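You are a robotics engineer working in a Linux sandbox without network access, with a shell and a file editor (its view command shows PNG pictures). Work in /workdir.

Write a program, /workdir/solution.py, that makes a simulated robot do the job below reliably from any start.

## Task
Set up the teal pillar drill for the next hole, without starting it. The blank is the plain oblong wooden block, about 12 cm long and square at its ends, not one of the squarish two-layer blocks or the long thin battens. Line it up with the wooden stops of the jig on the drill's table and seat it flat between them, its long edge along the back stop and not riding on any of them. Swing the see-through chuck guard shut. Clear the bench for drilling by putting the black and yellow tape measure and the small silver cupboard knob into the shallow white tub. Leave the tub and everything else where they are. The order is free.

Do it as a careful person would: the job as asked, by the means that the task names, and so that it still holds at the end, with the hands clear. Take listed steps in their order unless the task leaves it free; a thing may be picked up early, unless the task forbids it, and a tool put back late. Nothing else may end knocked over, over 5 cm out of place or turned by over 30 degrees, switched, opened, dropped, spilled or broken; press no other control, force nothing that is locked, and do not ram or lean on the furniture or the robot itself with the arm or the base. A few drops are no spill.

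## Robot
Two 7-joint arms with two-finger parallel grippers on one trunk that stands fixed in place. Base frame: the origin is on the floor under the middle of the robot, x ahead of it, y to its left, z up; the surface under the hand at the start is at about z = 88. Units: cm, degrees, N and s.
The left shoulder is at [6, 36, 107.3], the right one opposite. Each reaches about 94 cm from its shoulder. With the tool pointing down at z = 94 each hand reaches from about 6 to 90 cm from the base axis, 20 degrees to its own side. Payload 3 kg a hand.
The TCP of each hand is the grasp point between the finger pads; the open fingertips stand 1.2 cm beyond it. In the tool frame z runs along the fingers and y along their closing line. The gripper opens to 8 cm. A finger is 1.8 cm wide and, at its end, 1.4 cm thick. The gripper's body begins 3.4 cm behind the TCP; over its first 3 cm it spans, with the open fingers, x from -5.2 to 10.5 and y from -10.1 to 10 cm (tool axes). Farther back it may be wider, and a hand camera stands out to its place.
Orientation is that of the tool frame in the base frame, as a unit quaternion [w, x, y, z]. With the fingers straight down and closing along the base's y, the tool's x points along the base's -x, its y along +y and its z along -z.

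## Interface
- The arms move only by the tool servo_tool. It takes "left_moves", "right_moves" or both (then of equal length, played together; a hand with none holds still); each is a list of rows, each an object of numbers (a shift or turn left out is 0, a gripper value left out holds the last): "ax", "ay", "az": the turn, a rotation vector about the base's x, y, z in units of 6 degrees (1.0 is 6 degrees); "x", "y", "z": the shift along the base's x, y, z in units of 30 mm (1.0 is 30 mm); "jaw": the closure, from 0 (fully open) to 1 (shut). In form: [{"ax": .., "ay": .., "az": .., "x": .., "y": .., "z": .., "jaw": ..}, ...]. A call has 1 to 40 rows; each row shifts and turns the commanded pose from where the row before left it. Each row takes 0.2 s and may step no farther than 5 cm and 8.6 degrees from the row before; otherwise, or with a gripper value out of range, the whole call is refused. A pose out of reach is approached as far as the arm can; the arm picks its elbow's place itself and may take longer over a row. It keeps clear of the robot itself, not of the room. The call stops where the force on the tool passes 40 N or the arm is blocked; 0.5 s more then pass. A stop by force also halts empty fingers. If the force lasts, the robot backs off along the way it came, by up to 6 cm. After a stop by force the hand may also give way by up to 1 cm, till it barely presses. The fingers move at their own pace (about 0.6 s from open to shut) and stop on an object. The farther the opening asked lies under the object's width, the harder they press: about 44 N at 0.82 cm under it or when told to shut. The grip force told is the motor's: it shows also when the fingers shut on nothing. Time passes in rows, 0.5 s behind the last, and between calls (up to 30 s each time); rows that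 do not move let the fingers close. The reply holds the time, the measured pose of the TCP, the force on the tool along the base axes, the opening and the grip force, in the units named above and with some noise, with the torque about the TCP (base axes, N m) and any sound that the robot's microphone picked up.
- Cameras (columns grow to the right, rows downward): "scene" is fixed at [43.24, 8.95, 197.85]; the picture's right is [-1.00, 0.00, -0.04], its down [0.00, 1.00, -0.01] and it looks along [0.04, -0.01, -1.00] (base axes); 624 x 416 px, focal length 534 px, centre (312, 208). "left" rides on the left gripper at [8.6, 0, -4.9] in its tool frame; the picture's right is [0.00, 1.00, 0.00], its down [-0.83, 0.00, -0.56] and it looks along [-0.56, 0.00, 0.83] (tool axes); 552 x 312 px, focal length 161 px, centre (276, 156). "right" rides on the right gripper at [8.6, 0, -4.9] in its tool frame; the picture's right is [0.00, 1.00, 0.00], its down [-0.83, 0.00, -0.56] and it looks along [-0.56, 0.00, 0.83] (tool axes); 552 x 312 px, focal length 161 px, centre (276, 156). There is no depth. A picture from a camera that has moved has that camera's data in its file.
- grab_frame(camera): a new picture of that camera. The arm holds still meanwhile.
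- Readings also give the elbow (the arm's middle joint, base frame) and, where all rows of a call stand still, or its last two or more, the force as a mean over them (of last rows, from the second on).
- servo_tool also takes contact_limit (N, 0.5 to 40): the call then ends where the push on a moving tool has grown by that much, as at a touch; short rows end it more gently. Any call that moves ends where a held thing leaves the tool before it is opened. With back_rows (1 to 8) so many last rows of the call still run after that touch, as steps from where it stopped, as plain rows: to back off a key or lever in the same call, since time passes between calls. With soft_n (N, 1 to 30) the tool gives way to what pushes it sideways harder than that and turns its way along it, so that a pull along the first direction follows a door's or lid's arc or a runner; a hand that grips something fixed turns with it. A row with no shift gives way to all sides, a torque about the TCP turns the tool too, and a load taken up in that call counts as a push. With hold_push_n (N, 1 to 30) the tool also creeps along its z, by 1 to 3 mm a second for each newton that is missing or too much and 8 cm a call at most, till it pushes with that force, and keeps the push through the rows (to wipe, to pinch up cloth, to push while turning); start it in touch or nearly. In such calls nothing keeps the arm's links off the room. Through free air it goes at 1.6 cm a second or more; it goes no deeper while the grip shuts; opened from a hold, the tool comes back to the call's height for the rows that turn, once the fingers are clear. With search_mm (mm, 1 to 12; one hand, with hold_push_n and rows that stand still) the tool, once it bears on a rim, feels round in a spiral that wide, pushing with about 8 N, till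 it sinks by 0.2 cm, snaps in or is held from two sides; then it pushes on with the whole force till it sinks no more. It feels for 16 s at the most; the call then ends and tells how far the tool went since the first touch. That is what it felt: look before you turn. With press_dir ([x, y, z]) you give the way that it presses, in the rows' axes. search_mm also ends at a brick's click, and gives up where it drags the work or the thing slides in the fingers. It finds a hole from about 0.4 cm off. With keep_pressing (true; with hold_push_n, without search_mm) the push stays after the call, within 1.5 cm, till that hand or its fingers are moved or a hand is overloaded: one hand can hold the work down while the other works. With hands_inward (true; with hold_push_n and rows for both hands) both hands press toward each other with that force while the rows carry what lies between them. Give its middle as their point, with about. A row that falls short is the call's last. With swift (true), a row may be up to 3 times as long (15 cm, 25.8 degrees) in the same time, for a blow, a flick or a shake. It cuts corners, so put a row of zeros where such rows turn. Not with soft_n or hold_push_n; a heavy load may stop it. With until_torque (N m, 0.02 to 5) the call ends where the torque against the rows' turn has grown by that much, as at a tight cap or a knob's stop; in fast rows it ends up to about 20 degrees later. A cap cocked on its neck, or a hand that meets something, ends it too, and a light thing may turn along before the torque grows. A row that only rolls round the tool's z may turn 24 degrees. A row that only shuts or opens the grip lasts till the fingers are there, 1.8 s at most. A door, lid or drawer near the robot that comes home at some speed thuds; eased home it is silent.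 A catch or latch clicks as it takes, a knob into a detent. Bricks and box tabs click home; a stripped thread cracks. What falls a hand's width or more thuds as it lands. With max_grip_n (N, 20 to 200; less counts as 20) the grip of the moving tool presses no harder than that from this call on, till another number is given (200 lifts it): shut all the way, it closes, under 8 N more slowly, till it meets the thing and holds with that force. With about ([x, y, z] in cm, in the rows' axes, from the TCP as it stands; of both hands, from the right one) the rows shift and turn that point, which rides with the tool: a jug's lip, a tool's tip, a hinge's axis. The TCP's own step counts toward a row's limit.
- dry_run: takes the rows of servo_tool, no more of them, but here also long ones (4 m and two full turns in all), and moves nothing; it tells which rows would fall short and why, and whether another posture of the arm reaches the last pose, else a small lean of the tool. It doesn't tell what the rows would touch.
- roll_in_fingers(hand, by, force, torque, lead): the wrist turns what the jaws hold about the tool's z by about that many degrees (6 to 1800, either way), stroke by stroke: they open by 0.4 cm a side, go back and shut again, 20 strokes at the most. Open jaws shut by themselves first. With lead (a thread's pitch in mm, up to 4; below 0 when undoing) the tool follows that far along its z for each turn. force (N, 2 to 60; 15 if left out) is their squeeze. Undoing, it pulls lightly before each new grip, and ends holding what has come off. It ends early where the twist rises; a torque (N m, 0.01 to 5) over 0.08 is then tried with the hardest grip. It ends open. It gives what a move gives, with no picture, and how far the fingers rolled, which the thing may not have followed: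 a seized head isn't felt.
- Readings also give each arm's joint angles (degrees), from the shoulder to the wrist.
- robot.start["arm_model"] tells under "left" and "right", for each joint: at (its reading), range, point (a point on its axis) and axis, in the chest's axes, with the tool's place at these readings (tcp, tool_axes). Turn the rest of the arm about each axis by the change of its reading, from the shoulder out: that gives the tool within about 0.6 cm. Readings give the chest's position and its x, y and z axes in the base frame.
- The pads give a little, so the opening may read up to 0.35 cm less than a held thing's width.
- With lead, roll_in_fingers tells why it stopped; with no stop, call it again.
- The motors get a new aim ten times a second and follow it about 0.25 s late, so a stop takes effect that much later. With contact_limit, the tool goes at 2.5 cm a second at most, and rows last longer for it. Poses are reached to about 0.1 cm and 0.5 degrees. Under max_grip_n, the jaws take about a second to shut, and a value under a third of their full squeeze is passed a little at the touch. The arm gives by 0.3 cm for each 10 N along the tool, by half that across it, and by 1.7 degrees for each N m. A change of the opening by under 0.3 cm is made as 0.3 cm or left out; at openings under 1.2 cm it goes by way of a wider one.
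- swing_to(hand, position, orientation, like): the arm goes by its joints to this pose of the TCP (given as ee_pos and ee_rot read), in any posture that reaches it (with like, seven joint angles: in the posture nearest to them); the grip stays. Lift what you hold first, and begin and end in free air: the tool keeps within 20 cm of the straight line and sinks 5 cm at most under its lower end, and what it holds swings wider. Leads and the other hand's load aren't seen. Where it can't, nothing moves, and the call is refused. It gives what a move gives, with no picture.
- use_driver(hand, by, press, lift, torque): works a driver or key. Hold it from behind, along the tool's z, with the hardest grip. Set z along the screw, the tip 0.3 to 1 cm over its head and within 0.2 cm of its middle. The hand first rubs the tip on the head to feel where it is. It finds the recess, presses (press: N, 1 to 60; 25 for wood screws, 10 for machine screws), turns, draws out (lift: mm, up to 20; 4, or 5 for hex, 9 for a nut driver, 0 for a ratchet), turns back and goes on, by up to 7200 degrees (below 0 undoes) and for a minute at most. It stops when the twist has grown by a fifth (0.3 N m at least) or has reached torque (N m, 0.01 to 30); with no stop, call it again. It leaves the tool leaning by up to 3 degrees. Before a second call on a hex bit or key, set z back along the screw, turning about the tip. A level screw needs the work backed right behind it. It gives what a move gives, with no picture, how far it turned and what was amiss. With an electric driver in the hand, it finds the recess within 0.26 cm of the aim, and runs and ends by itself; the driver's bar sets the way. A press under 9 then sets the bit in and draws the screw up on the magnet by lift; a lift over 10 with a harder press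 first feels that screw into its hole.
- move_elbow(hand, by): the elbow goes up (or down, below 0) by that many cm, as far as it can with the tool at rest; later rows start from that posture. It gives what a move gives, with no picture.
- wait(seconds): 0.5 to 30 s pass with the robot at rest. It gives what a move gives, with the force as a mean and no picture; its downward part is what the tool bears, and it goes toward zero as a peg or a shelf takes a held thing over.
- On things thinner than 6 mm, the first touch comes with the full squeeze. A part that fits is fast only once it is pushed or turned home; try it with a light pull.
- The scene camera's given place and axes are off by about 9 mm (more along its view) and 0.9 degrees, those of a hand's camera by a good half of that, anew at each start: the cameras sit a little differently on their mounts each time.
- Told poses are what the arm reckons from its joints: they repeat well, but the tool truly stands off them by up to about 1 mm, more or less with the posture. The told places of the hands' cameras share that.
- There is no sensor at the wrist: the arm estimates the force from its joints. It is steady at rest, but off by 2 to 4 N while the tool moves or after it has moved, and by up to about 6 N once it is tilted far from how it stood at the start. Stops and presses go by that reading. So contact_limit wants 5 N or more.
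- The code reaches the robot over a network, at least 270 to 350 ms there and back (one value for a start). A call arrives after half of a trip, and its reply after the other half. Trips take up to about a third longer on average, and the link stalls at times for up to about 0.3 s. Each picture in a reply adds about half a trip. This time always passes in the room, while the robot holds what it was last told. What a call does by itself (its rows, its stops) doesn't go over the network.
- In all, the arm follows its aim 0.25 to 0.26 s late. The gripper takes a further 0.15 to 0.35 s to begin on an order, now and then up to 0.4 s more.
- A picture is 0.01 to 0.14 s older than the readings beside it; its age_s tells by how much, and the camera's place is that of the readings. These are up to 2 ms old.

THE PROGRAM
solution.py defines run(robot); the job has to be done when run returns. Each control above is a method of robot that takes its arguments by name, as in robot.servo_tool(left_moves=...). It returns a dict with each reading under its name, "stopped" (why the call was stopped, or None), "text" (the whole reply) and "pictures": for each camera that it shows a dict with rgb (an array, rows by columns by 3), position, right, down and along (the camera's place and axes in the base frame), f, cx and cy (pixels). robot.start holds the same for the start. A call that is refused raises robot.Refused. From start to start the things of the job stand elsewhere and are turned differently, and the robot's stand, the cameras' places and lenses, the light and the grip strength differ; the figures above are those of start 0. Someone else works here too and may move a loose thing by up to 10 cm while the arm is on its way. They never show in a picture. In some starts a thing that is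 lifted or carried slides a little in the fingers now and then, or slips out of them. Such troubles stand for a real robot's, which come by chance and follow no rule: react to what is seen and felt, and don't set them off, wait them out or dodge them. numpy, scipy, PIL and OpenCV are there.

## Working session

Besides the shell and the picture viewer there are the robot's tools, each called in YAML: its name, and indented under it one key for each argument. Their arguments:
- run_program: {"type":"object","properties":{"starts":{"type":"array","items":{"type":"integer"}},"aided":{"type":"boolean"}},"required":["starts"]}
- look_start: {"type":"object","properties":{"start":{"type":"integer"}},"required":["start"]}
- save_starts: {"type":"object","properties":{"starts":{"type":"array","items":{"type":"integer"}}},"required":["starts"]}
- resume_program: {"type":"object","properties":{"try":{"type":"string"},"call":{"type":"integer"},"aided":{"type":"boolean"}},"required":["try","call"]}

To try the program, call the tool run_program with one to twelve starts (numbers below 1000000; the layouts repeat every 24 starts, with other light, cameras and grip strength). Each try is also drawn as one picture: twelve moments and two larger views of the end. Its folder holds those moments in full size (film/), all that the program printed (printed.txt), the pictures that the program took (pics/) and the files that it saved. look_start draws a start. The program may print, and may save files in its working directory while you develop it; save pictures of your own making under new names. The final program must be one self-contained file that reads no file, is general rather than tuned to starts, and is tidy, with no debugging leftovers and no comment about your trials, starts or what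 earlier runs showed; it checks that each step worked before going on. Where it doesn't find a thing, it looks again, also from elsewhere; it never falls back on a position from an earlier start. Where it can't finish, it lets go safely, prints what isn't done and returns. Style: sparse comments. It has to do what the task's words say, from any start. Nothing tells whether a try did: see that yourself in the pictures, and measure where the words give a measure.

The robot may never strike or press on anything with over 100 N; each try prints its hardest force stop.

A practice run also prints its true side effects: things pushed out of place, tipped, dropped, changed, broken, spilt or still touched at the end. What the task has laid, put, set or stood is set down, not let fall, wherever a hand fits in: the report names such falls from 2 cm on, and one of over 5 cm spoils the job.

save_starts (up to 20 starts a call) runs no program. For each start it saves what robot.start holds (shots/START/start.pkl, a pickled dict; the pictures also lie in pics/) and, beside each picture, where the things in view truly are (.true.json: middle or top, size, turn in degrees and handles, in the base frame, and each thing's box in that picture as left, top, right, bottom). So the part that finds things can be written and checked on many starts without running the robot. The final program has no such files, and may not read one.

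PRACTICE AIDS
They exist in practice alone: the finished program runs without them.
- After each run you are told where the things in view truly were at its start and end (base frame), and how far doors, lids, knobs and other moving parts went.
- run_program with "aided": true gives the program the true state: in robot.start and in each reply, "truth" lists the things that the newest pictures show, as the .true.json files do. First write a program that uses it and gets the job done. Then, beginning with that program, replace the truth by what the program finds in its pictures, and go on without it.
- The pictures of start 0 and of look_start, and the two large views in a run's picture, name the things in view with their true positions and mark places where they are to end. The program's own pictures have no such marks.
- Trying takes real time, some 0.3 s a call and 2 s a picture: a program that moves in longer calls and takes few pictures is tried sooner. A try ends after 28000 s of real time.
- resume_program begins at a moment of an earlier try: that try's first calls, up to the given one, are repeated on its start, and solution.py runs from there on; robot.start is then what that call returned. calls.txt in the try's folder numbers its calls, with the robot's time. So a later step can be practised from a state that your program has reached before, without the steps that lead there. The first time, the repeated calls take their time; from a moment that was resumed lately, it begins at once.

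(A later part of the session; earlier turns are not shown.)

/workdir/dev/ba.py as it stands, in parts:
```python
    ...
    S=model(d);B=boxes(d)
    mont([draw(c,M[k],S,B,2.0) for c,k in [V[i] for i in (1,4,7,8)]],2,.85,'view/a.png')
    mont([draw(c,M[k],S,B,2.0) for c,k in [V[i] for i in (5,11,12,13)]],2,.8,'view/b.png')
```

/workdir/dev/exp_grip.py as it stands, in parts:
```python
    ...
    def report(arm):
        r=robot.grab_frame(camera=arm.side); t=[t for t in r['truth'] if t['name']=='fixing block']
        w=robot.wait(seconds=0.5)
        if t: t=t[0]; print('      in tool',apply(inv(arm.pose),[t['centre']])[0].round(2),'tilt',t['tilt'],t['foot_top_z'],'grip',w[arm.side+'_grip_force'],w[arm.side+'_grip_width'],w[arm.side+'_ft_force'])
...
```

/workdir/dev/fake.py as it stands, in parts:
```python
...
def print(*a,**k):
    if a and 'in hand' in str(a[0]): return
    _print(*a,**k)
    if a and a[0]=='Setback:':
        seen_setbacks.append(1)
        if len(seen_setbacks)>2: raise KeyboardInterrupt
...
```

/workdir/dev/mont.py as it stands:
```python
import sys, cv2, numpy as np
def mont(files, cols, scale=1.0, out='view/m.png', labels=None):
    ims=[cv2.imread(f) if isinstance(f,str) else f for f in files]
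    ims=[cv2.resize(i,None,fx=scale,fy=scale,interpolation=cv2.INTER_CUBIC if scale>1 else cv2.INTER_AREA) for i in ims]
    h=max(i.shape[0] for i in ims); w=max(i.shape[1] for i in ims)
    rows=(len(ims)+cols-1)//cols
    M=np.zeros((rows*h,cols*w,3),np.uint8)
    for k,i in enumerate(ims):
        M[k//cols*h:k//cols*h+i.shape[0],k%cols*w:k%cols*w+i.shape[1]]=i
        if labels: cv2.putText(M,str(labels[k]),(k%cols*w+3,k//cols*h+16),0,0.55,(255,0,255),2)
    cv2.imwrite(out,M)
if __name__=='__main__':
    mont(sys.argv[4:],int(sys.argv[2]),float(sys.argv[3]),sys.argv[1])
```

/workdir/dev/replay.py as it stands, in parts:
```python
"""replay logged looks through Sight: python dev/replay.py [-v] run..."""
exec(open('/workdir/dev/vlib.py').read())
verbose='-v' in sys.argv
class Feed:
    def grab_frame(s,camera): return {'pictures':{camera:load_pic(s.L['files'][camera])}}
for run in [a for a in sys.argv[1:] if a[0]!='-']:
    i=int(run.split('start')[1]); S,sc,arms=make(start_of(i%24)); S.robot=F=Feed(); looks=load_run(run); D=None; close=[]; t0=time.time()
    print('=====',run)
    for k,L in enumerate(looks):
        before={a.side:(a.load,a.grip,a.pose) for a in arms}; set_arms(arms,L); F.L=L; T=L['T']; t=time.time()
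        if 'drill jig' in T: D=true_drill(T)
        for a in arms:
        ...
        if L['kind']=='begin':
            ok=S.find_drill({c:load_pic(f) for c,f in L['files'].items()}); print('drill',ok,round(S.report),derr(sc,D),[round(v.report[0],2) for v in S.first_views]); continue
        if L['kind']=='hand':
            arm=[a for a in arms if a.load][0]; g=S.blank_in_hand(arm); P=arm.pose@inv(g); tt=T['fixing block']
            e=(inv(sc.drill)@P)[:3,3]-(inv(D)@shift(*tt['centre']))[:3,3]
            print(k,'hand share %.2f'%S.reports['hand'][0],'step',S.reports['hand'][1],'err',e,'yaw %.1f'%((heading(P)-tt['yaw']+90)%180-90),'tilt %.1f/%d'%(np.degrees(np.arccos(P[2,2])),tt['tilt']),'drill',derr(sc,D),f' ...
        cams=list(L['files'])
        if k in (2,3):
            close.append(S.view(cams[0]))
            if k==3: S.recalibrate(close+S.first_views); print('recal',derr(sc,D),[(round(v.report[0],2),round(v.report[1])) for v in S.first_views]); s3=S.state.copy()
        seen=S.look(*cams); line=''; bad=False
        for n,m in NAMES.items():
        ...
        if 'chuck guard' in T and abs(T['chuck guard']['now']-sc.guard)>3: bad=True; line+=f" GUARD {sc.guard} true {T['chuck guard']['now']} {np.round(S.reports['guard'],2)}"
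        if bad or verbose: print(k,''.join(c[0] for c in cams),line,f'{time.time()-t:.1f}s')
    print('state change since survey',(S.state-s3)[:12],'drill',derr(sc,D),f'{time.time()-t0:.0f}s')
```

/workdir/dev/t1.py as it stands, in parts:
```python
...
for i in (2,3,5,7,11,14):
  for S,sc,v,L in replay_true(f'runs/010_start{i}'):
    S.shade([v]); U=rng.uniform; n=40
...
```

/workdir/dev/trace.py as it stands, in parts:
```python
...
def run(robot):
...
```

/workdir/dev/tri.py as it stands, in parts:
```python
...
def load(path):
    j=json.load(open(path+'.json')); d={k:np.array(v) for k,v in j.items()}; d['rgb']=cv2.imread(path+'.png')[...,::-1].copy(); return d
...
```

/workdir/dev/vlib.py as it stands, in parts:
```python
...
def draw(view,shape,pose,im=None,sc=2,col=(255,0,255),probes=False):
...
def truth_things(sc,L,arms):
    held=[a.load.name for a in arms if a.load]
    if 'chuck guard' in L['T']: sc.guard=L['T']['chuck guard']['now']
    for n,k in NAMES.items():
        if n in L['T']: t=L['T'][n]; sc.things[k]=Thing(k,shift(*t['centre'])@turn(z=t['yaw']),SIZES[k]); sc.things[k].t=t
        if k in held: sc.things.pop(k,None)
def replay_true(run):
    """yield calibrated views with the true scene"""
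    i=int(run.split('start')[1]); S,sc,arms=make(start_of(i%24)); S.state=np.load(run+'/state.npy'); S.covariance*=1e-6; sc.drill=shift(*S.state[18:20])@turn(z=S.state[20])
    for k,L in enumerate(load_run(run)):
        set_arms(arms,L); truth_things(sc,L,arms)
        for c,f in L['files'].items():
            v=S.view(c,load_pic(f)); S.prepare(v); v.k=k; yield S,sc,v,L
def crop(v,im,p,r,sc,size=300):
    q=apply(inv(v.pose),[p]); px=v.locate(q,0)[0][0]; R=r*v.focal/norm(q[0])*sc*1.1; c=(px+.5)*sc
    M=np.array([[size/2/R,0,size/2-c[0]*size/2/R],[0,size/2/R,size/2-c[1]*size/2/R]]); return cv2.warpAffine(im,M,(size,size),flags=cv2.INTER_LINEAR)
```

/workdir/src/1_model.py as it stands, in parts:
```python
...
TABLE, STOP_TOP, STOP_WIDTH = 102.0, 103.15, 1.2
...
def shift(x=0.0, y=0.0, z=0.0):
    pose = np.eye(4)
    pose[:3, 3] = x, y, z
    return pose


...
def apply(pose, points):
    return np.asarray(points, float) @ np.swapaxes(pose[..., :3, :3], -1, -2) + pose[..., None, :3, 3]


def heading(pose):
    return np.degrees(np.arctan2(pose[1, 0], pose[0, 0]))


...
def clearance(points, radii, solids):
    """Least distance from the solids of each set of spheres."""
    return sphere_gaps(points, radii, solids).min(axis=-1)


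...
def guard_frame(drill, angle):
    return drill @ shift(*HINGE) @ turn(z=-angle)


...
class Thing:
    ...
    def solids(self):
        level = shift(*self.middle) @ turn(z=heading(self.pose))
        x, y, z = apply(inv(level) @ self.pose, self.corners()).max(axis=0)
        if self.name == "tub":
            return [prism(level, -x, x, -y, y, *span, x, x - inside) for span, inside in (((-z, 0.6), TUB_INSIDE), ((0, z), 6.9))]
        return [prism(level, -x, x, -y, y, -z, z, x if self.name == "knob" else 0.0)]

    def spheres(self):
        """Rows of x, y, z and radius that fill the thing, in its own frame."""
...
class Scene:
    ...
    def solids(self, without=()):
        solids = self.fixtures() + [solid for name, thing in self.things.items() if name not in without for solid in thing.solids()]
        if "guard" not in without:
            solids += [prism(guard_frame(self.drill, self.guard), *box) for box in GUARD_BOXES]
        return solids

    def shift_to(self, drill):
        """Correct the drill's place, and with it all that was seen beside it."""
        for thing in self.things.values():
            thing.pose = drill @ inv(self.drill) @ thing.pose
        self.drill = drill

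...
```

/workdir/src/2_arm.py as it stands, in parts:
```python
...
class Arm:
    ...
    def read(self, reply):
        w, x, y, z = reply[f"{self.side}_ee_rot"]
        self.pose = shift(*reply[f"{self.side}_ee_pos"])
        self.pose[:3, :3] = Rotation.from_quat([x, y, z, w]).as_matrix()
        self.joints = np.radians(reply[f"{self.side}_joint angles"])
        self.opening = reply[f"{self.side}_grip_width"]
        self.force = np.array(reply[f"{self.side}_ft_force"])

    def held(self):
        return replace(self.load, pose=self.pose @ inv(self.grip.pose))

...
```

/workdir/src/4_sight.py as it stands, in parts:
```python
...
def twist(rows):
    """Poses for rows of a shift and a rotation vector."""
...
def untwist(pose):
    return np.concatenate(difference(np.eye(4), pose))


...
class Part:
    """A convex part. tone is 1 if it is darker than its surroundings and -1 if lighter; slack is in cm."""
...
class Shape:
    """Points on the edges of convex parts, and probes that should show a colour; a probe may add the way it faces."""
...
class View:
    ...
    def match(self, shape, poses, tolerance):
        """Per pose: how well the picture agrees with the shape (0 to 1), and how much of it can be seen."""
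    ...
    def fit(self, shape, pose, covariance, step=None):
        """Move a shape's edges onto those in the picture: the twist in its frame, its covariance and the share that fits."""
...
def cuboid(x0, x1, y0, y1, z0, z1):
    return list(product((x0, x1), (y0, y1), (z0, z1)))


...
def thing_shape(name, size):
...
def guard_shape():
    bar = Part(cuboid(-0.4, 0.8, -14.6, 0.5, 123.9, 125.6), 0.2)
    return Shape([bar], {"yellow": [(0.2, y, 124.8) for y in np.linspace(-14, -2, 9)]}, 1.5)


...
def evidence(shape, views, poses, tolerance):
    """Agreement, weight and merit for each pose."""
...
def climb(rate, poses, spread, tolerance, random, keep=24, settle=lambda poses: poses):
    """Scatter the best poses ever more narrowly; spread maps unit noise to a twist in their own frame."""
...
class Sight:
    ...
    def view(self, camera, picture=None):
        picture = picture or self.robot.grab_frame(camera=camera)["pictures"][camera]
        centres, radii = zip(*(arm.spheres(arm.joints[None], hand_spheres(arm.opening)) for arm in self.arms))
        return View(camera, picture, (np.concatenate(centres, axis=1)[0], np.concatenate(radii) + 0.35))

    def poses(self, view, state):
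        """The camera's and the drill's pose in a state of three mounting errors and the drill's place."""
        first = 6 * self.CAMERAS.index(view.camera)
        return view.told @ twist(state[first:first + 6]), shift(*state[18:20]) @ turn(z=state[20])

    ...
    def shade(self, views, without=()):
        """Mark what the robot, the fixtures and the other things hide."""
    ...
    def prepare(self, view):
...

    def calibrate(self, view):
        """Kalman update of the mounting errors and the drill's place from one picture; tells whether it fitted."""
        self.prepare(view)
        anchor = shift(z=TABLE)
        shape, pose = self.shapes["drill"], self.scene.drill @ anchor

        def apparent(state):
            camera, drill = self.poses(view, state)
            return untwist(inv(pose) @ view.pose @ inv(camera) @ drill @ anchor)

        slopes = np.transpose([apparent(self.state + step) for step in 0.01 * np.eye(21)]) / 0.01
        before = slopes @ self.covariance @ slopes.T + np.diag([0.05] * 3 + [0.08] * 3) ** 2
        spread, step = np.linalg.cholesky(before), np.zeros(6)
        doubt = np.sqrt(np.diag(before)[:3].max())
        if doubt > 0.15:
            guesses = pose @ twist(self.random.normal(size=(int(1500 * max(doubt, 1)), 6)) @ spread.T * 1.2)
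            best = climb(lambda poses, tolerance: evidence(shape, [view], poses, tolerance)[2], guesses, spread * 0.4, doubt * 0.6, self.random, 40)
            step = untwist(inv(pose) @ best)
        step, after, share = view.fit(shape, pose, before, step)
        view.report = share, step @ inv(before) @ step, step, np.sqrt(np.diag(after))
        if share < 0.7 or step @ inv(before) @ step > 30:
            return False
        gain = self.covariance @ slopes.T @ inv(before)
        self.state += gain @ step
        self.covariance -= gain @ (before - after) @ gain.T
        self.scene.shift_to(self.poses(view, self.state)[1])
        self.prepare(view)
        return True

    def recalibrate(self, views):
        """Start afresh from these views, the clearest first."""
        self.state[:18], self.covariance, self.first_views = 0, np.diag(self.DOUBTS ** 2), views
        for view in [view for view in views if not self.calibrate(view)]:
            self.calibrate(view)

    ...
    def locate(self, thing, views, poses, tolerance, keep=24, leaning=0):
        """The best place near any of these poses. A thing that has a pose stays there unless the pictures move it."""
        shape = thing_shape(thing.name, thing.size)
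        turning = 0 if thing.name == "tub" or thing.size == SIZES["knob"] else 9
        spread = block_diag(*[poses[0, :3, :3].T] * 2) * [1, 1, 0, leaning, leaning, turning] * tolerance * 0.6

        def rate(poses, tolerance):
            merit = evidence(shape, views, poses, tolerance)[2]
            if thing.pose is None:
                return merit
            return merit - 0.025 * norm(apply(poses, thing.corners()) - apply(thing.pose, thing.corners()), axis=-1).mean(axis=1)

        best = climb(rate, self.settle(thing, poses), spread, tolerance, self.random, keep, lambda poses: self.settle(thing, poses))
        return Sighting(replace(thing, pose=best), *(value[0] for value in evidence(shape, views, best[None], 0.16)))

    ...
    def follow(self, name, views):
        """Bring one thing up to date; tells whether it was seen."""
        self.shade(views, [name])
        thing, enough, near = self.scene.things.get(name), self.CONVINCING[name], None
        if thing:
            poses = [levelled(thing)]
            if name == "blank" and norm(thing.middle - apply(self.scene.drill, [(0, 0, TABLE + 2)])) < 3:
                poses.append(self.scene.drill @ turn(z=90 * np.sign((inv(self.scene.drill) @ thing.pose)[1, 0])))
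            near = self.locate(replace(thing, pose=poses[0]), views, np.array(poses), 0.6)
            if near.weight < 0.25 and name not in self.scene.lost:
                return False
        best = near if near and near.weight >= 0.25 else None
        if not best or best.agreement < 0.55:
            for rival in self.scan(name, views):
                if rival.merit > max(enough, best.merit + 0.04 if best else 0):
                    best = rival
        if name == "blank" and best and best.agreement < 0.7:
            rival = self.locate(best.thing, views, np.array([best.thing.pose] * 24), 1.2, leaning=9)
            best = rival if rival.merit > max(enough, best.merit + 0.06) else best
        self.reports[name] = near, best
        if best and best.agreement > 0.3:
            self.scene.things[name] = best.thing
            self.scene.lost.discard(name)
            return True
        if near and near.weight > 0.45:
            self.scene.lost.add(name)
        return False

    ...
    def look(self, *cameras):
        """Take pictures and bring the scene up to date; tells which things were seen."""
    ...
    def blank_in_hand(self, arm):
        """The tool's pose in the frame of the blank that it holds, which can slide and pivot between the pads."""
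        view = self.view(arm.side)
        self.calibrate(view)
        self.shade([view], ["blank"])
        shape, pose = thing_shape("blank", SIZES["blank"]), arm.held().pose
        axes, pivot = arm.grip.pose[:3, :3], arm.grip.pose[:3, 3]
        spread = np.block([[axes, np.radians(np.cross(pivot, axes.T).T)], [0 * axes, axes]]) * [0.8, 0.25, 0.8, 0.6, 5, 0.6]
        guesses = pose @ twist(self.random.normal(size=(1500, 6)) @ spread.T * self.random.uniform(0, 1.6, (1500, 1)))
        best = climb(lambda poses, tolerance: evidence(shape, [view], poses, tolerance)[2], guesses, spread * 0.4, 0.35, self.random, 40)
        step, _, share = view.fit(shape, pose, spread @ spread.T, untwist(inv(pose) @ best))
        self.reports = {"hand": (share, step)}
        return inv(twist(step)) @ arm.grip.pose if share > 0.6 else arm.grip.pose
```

```bash
cd /workdir && cat > dev/t7.py <<'EOF'
exec(open('/workdir/dev/vlib.py').read())
ims=[]
for i,ks in eval(sys.argv[1]):
  for S,sc,v,L in replay_true(f'runs/010_start{i}'):
    if (v.k,v.camera=='scene') not in ks: continue
    S.shade([v],['guard']); P=guard_frame(sc.drill,sc.guard); im=draw(v,S.shapes['guard'],P,sc=4,probes=True)
    if v.camera=='scene': im=crop(v,im,apply(P,[(0,-7,123)])[0],14,4,420)
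    else: im=cv2.resize(draw(v,S.shapes['drill'],sc.drill@shift(z=TABLE),im=draw(v,S.shapes['guard'],P,sc=1.35,probes=True),sc=1.35,col=(0,255,0)),None,fx=1,fy=1)
    ims.append(im)
mont([i for i in ims if i.shape[1]>500],2,1,'/tmp/h.png'); mont([i for i in ims if i.shape[1]<500],4,.885,'/tmp/s.png')
a,b=cv2.imread('/tmp/h.png'),cv2.imread('/tmp/s.png'); w=min(a.shape[1],b.shape[1]); cv2.imwrite('view/a.png',np.vstack([a[:,:w],b[:,:w]]))
EOF
OMP_NUM_THREADS=1 python dev/t7.py "[(3,[(23,0),(23,1),(1,1)]),(7,[(23,0),(23,1)]),(14,[(1,1)]),(2,[(3,0)]),(11,[(26,0)])]"
```

```text
(no output)
```

View /workdir/view/a.png

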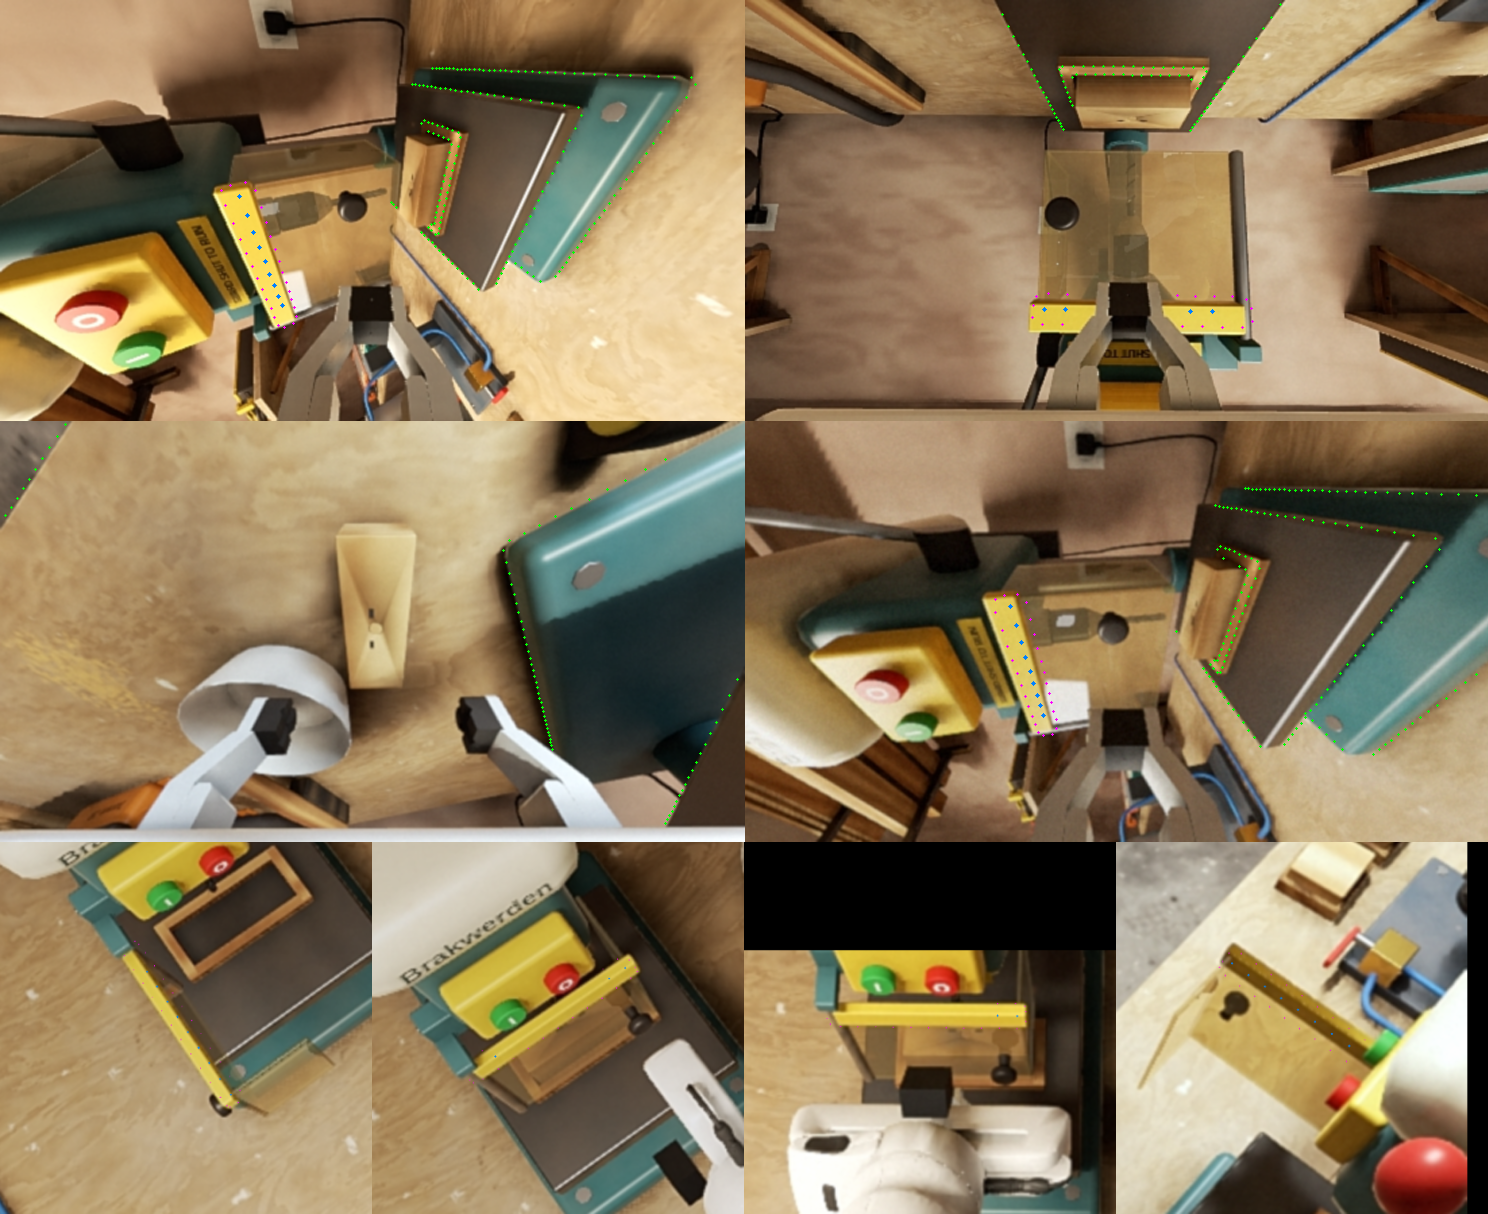

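```bash
cd /workdir && cat > dev/t8.py <<'EOF'
exec(open('/workdir/dev/vlib.py').read())
import copy
from scipy.optimize import minimize
items=[]
for i in (2,3,5,7,11,14):
  last=None
  for S,sc,v,L in replay_true(f'runs/010_start{i}'):
    if 'chuck guard' not in L['T'] or (v.camera=='scene' and sc.guard>5 and v.k!=1): continue
    S.shade([v],['guard']); P=guard_frame(sc.drill,sc.guard); a,w=v.match(S.shapes['guard'],P[None],.16)
    if w[0]>.35: v.maps={k:m[:3] for k,m in v.maps.items()}; v.image=v.rgb=v.rays=None; v.levels=lambda p,t: np.ones(p.shape[:-1],int)*LEV; items.append((v,P,sc.guard))
print(len(items),sum(g<5 for _,_,g in items))
def score(p):
    sh=Shape([Part(cuboid(p[0],p[1],p[2],p[3],p[4],p[5]),0.05)],{"yellow":[((p[0]+p[1])/2,y,(p[4]+p[5])/2) for y in np.linspace(-14,-2,9)]},.7)
    return -np.mean([v.match(sh,P[None],0)[0][0] for v,P,_ in items])
rng=np.random.default_rng(0); p=np.array([-.8,.4,-15,.2,124.3,126.]); 
for LEV,sg in((2,.35),(1,.2),(1,.1),(0,.08)):
    best=score(p)
    for _ in range(250):
        q=p+rng.normal(size=6)*sg*(rng.random(6)<.5); s=score(q) if q[1]>q[0]+.2 and q[5]>q[4]+.2 else 0
        if s<best: best,p=s,q
    print(LEV,best,p)
EOF
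OMP_NUM_THREADS=1 python dev/t8.py
```

```text
27 12
2 -0.8338192 [ -0.43   0.4  -14.97  -0.14 124.14 125.91]
1 -0.75016904 [ -0.51   0.39 -14.82  -0.06 124.14 126.01]
1 -0.75074077 [ -0.49   0.39 -14.82  -0.06 124.13 126.01]
0 -0.564404 [ -0.49   0.4  -14.84  -0.09 124.13 126.05]
```

```bash
cd /workdir && python - <<'EOF'
p='/workdir/src/4_sight.py'; s=open(p).read()
s=s.replace('''Part(cuboid(-0.4, 0.8, -14.6, 0.5, 123.9, 125.6), 0.2)
    return Shape([bar], {"yellow": [(0.2, y, 124.8)''','''Part(cuboid(-0.5, 0.4, -14.85, 0.0, 124.1, 126.0), 0.1)
    return Shape([bar], {"yellow": [(0.0, y, 125.0)''')
a=s.index('    def calibrate(self, view):'); b=s.index('    def recalibrate')
s=s[:a]+'''    def align(self, view, covariance):
        """A Kalman update of the state from the drill's edges: the share of them that fits, the state and its covariance."""
        anchor = shift(z=TABLE)
        shape, pose = self.shapes["drill"], self.scene.drill @ anchor

        def apparent(state):
            camera, drill = self.poses(view, state)
            return untwist(inv(pose) @ view.pose @ inv(camera) @ drill @ anchor)

        def rate(poses, tolerance):
            return evidence(shape, [view], poses, tolerance)[2]

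        slopes = np.transpose([apparent(self.state + step) for step in 0.01 * np.eye(21)]) / 0.01
        before = slopes @ covariance @ slopes.T + np.diag([0.05] * 3 + [0.08] * 3) ** 2
        spread, doubt = np.linalg.cholesky(before), np.sqrt(np.diag(before)[:3].max())
        starts = [pose]
        for _ in range(int(np.clip(doubt * 4 + 0.4, 0, 4))):
            guesses = pose @ twist(self.random.normal(size=(int(1500 * max(doubt, 1)), 6)) @ spread.T * 1.2)
            starts.append(climb(rate, guesses, spread * 0.35, min(doubt * 0.6, 0.6), self.random, 50))
        fits = [view.fit(shape, pose, before, untwist(inv(pose) @ start)) for start in starts]
        step, after, share = max(fits, key=lambda fit: rate((pose @ twist(fit[0]))[None], 0)[0] - 0.002 * fit[0] @ inv(before) @ fit[0])
        gain = covariance @ slopes.T @ inv(before)
        view.report = share, step @ inv(before) @ step, step, np.sqrt(np.diag(after))
        return share * (step @ inv(before) @ step < 30), self.state + gain @ step, covariance - gain @ (before - after) @ gain.T

    def calibrate(self, view):
        """Learn from one picture, doubting its camera anew if it fits badly; tells whether it fitted."""
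        self.prepare(view)
        share, state, covariance = self.align(view, self.covariance)
        if share < 0.8 and evidence(self.shapes["drill"], [view], (self.scene.drill @ shift(z=TABLE))[None], 0)[1] > 0.3:
            own = np.arange(21) // 6 == self.CAMERAS.index(view.camera)
            second = self.align(view, self.covariance + np.diag(own * self.DOUBTS ** 2))
            if second[0] > max(share + 0.15, 0.88):
                share, state, covariance = second
        if share > 0.75:
            self.state, self.covariance = state, covariance
            self.scene.shift_to(self.poses(view, state)[1])
            self.prepare(view)
        return share > 0.75

'''+s[b:]
s=s.replace('''        spread = block_diag(*[poses[0, :3, :3].T] * 2) * [1, 1, 0, leaning, leaning, turning] * tolerance * 0.6

        def rate(poses, tolerance):
            merit = evidence(shape, views, poses, tolerance)[2]
            if thing.pose is None:
                return merit
            return merit - 0.025 * norm(''','''        spread = block_diag(*[poses[0, :3, :3].T] * 2) * [1, 1, 0, leaning, leaning, turning] * tolerance * 0.6
        known = thing.pose is not None
        inertia = known and 0.02 / np.clip(evidence(shape, views, poses[:1], 0)[1], 0.3, 1) ** 2

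        def rate(poses, tolerance):
            merit = evidence(shape, views, poses, tolerance)[2]
            if not known:
                return merit
            return merit - inertia * norm(''')
s=s.replace('''            best = rival if rival.merit > max(enough, best.merit + 0.06) else best
''','''            body = rival.thing.spheres()
            propped = clearance(apply(rival.thing.pose, body[:, :3]), body[:, 3], self.scene.solids([name])[1:]) < 0.6
            best = rival if propped and rival.merit > max(enough, best.merit + 0.06) else best
''')
a=s.index('        guesses = pose @ twist(self.random.normal(size=(1500, 6)) @ spread.T * self.random'); b=s.index('        self.reports = {"hand"')
s=s[:a]+'''        step, _, share = view.fit(shape, pose, spread @ spread.T)
        if share < 0.92:
            guesses = pose @ twist(self.random.normal(size=(3000, 6)) @ spread.T * self.random.uniform(0, 1.6, (3000, 1)))
            best = climb(lambda poses, tolerance: evidence(shape, [view], poses, tolerance)[2], guesses, spread * 0.4, 0.3, self.random, 50)
            second = view.fit(shape, pose, spread @ spread.T, untwist(inv(pose) @ best))
            if second[2] > share + 0.05:
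                step, _, share = second
'''+s[b:]
open(p,'w').write(s)
p='/workdir/dev/replay.py'; s=open(p).read()
s=s.replace("[round(v.report[0],2) for v","[round(float(v.report[0]),2) for v").replace("(round(v.report[0],2),","(round(float(v.report[0]),2),")
s=s.replace("        if bad or verbose: print(","        nbad+=bad\n        if bad and nbad<7 or verbose: print(").replace("close=[];","close=[]; nbad=0; he=[];").replace("print('state change since survey',","print('bad',nbad,'hand max err',np.max(np.abs(he),0) if he else 0,'state change',")
s=s.replace("            print(k,'hand share","            he.append([*e,(heading(P)-tt['yaw']+90)%180-90,np.degrees(np.arccos(P[2,2]))-tt['tilt'],1-S.reports['hand'][0]])\n            if verbose or norm(e)>.25: print(k,'hand share").replace("f'{time.time()-t:.1f}s'); continue","f'{time.time()-t:.1f}s')\n            continue")
open(p,'w').write(s)
EOF
export OMP_NUM_THREADS=1; (python dev/replay.py runs/010_start{2,3,5} > /tmp/a.txt 2>&1 & python dev/replay.py runs/010_start{7,11,14} > /tmp/b.txt 2>&1; wait); cat /tmp/a.txt /tmp/b.txt
```

```text
===== runs/010_start2
drill True 39 [-0.24  0.33  0.34] [0.92, 0.99, 0.75]
1 s  | blank a0.64 w0.9 e0.2 y0* | tape a0.60 w0.5 e0.2 y3* | knob LOST | tub a0.80 w0.9 e0.1* 3.1s
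2 ls  | blank a0.67 w1.4 e0.2 y-0 | tape a0.64 w1.1 e0.2 y-1 | knob LOST | tub a0.84 w1.1 e0.2 3.2s
recal [-0.05  0.35  0.28] [(0.99, 1), (0.51, 0), (0.86, 1), (0.99, 2), (0.76, 2)]
31 hand share 0.78 step [-0.    0.08  0.07 -0.02  0.93  0.07] err [-0.15 -0.24  0.08] yaw 0.1 tilt 0.7/0 drill [0.   0.26 0.19] 0.3s
bad 2 hand max err [0.15 0.24 0.13 0.36 0.66 0.22] state change [-0.02  0.01  0.01  0.01 -0.05  0.08 -0.22  0.03  0.11  0.05  0.16  0.31] drill [0.01 0.21 0.16] 81s
===== runs/010_start3
drill True 48 [ 0.06 -0.44 -0.32] [0.96, 1.0, 0.88]
recal [-0.05  0.07 -0.05] [(0.88, 0), (0.89, 4), (0.91, 2), (0.99, 4), (0.93, 1)]
15 rs  | blank a0.79 w0.8 e1.8 y0* BAD (12.0, 4.4, 4.4) [ -1.16  -0.01 105.41] 1.000 SEAT? | tape a0.69 w0.7 e0.2 y-1 | knob a0.73 w0.8 e0.2 | tub a0.93 w0.9 e0.4 1.3s
17 rs  | blank a0.79 w0.9 e1.8 y1* BAD (12.0, 4.4, 4.4) [ -1.16  -0.03 105.47] 0.999 SEAT? | tape a0.64 w0.8 e0.3 y-1 | tub a0.90 w0.6 e0.1 1.2s
19 rs  | blank a0.79 w0.9 e1.7 y0 BAD (12.0, 4.4, 4.4) [ -1.13  -0.03 105.35] 1.000 SEAT? | tape a0.60 w1.2 e0.2 y-0 | knob a0.80 w0.5 e0.6 | tub a0.90 w1.0 e0.3 1.1s
21 rs  | blank a0.79 w0.9 e1.7 y0 BAD (12.0, 4.4, 4.4) [ -1.12  -0.04 105.35] 1.000 SEAT? | knob a0.84 w0.5 e0.6 | tub a0.80 w1.2 e0.2 1.0s
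23 ls  | blank a0.68 w0.7 e2.0 y-0 BAD (12.0, 4.4, 4.4) [ -1.46  -0.51 105.35] 1.000 SEAT? | tape a0.89 w0.6 e0.5 y-4 | knob a0.63 w0.5 e0.5 | tub a0.91 w0.9 e0.3 GUARD 5.0 true 0.0 [ 5.    0.31 -0.14  0.96] 1.1s
24 s  | tape a0.89 w0.7 e0.5 y-0 | knob a0.62 w0.5 e0.5 | tub a0.92 w0.9 e0.3 GUARD 5.0 true 0.0 [5.   0.17 0.17 0.48] 0.6s
bad 6 hand max err [0.09 0.15 0.15 0.39 0.83 0.08] state change [-0.09 -0.16 -0.05 -0.13 -0.06 -0.24 -0.03  0.05 -0.    0.1  -0.   -0.13] drill [-0.01  0.12  0.08] 39s
===== runs/010_start5
drill True 46 [-0.22  0.07  0.1 ] [0.96, 0.98, 0.99]
recal [-0.06 -0.05  0.14] [(0.98, 1), (0.99, 7), (0.96, 2), (1.0, 1), (0.99, 4)]
bad 0 hand max err [0.08 0.08 0.11 0.33 0.77 0.  ] state change [-0.06  0.02  0.04  0.07  0.07  0.12 -0.05  0.07  0.11  0.02  0.01  0.04] drill [-0.04 -0.03  0.02] 38s
===== runs/010_start7
drill True 46 [ 0.37 -0.06 -0.24] [0.95, 0.99, 0.88]
recal [0.12 0.18 0.01] [(0.95, 2), (0.98, 3), (0.99, 1), (1.0, 1), (0.94, 4)]
bad 0 hand max err [0.06 0.08 0.1  0.49 1.8  0.19] state change [-0.09 -0.13 -0.02 -0.08 -0.06  0.05 -0.11 -0.1  -0.07 -0.1  -0.02 -0.02] drill [ 0.13  0.03 -0.  ] 44s
===== runs/010_start11
drill True 43 [-0.53 -0.13  0.16] [0.97, 0.97, 0.93]
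recal [0.06 0.18 0.13] [(1.0, 1), (0.93, 4), (0.97, 3), (0.95, 4), (0.94, 7)]
16 hand share 0.88 step [-0.08 -0.04 -0.16  0.02  0.61  0.02] err [-0.06 -0.34 -0.07] yaw -0.0 tilt 0.6/0 drill [0.05 0.25 0.13] 0.3s
26 ls  | blank a0.55 w0.9 e1.2 y0 BAD (12.0, 4.4, 4.4) [  0.2   -0.64 105.35] 1.000 SEAT? | tape a0.83 w0.8 e0.3 y1 | knob a0.77 w0.7 e0.5 | tub a0.93 w0.9 e0.1 1.0s
bad 1 hand max err [0.09 0.34 0.12 0.1  0.7  0.15] state change [ 0.    0.05  0.    0.1   0.04  0.14 -0.12 -0.08  0.   -0.07  0.1   0.01] drill [0.03 0.24 0.09] 37s
===== runs/010_start14
drill True 40 [ 0.13 -0.14 -0.18] [0.88, 0.91, 0.84]
recal [ 0.06 -0.    0.12] [(0.99, 4), (0.99, 12), (0.86, 1), (0.91, 5), (0.89, 2)]
27 l  | blank a0.89 w0.9 e0.3 y-0 | tape a0.89 w0.4 e0.1 y-2 GUARD 97.0 true 93.3 [97. -0. -0.  0.] 0.4s
bad 1 hand max err [0.06 0.05 0.19 0.11 0.85 0.  ] state change [-0.04  0.01  0.01  0.04  0.03  0.02 -0.08  0.11  0.09  0.13  0.11  0.06] drill [0.07 0.02 0.04] 52s
```

```bash
cd /workdir && python - <<'EOF'
p='/workdir/dev/replay.py'; s=open(p).read()
s=s.replace("verbose='-v' in sys.argv","""verbose='-v' in sys.argv
dump=[int(a[2:]) for a in sys.argv if a.startswith('-d')]; shots=[]
def overlay(S,sc,cams):
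    for c in cams:
        v=S.view(c); S.prepare(v); z=2.4 if c!='scene' else 2.1
        im=draw(v,S.shapes['drill'],sc.drill@shift(z=TABLE),sc=z,col=(0,255,0)); S.shade([v],['guard']); draw(v,S.shapes['guard'],guard_frame(sc.drill,sc.guard),im,z)
        for th in [*sc.things.values(),*[a.held() for a in S.arms if a.load]]: S.shade([v],[th.name]); draw(v,thing_shape(th.name,th.size),th.pose,im,z,col=(255,0,0))
        shots.append(im)
    mont(shots,1 if len(shots)<3 else 2,1 if len(shots)<3 else .75,'view/a.png')""")
s=s.replace("seen=S.look(*cams); line=''","seen=S.look(*cams); k in dump and overlay(S,sc,cams); line=''")
s=s.replace("P=arm.pose@inv(g); tt=","arm.grip.pose=g; k in dump and overlay(S,sc,[arm.side]); P=arm.pose@inv(g); tt=")
s=s.replace("    print('bad',nbad,","    if dump: print(S.state)\n    print('bad',nbad,")
open(p,'w').write(s)
EOF
OMP_NUM_THREADS=1 python dev/replay.py -d23 runs/010_start3 | tail -2; python -c "
import numpy as np; np.set_printoptions(suppress=True,linewidth=220,precision=2); print(np.load('/workdir/runs/010_start3/state.npy'))"
```

```text
[  0.15   0.35  -0.53  -0.23   0.26  -0.52  -0.03  -0.02  -0.     0.32   0.16  -0.44   0.46   2.41  -0.59   0.99  -0.36   0.32  92.68 -21.81 -44.92]
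bad 6 hand max err [0.09 0.15 0.15 0.39 0.83 0.08] state change [-0.09 -0.16 -0.05 -0.13 -0.06 -0.24 -0.03  0.05 -0.    0.1  -0.   -0.13] drill [-0.01  0.12  0.08] 37s
[  0.26   0.4   -0.51  -0.18   0.2   -0.48  -0.01  -0.09   0.     0.26   0.17  -0.39  -0.48  -0.92  -1.83  -0.53   0.16   0.21  92.65 -21.88 -44.99]
```

View /workdir/view/a.png

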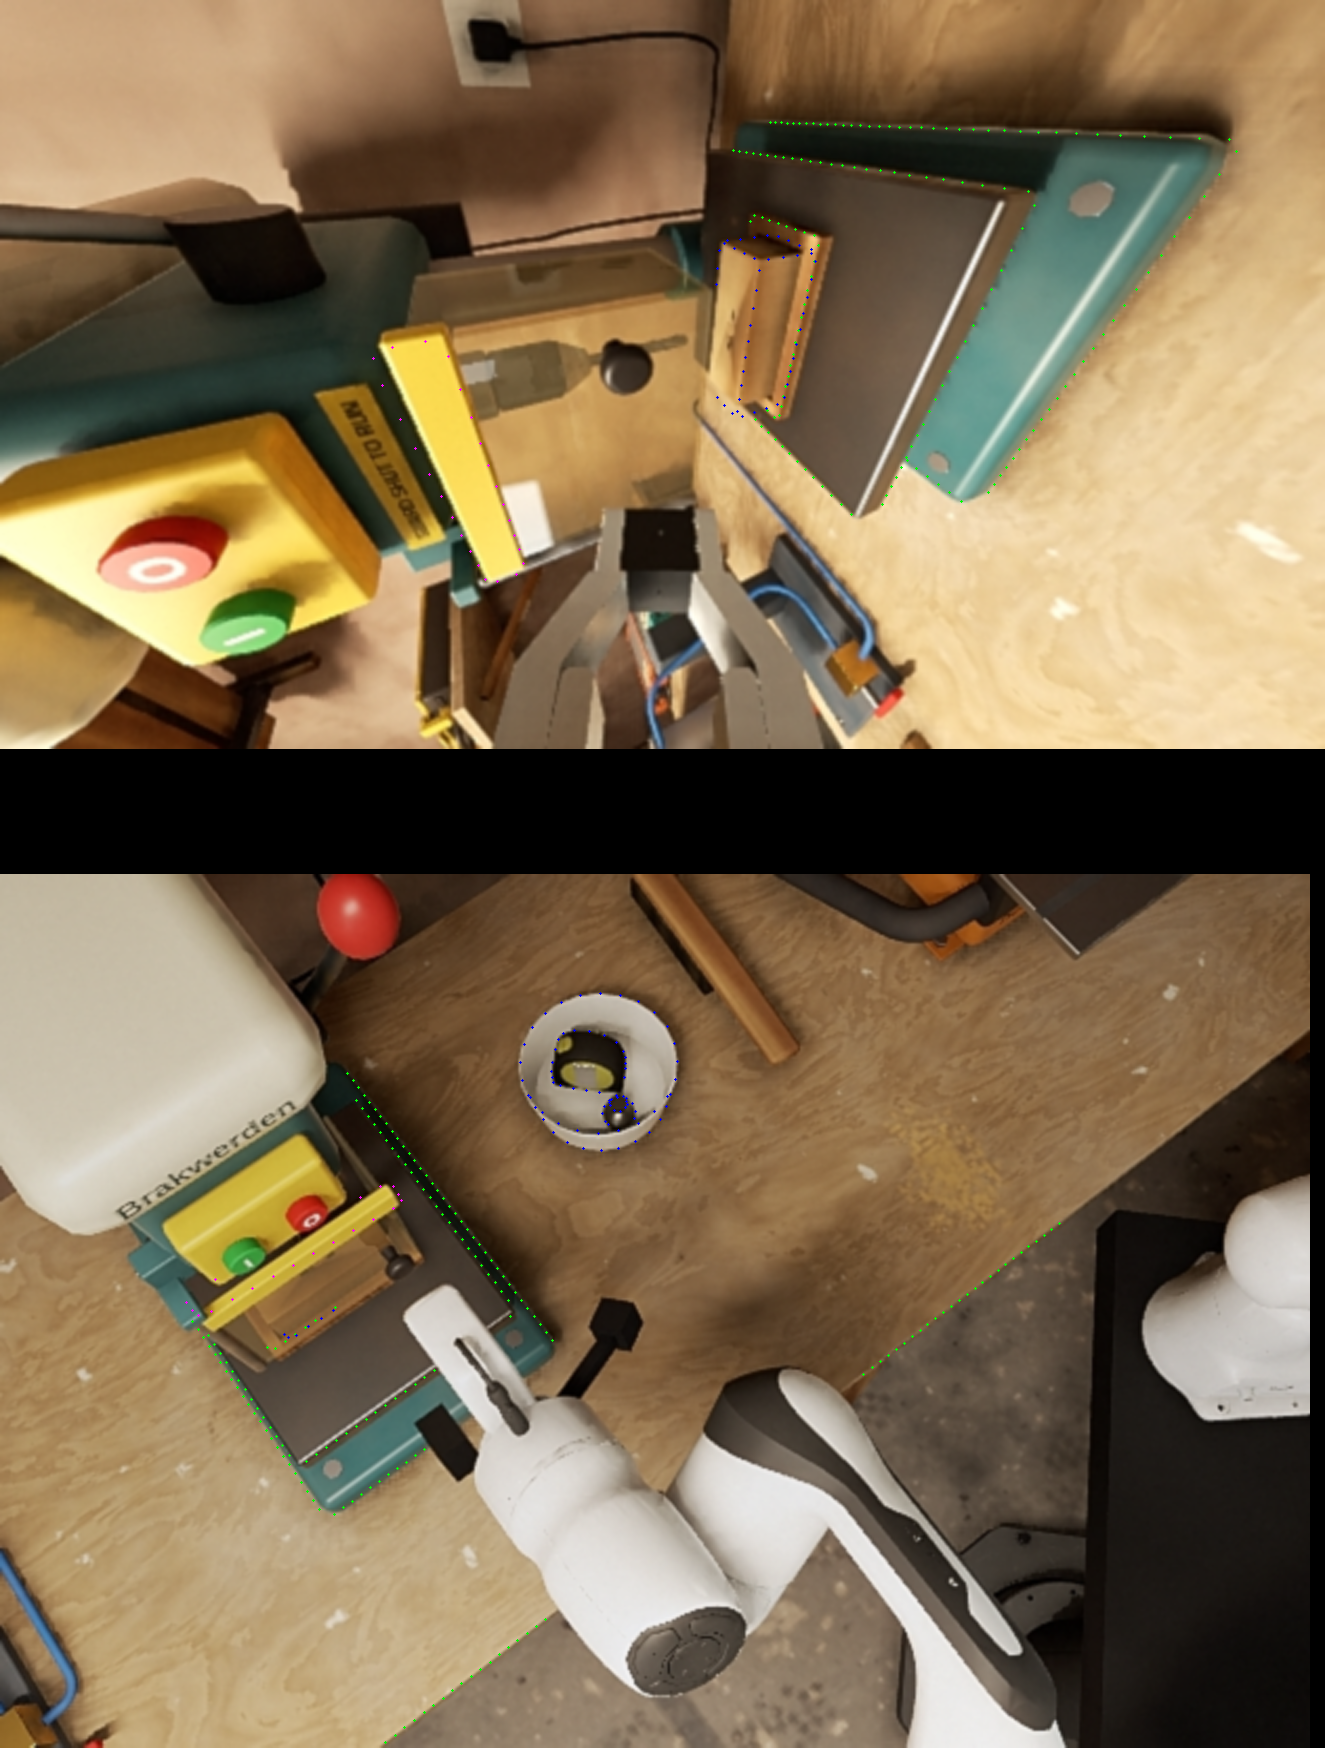

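```bash
cd /workdir && export OMP_NUM_THREADS=1; python - <<'EOF'
p='/workdir/dev/replay.py'; s=open(p).read()
s=s.replace("        if 'drill jig' in T: D","        if dump and k>max(dump): break\n        if 'drill jig' in T: D").replace("'view/a.png')","f'view/{run.split(\"start\")[1]}.png')")
open(p,'w').write(s)
EOF
(python dev/replay.py -d16 runs/010_start11 | tail -3 | head -1 & python dev/replay.py -d31 runs/010_start2 | tail -3 | head -1; wait); python dev/mont.py view/a.png 1 1 view/11.png view/2.png
```

```text
16 hand share 0.88 step [-0.08 -0.04 -0.16  0.02  0.61  0.02] err [-0.06 -0.34 -0.07] yaw -0.0 tilt 0.6/0 drill [0.05 0.25 0.13] 0.4s
31 hand share 0.78 step [-0.    0.08  0.07 -0.02  0.93  0.07] err [-0.15 -0.24  0.08] yaw 0.1 tilt 0.7/0 drill [0.   0.26 0.19] 0.4s
```

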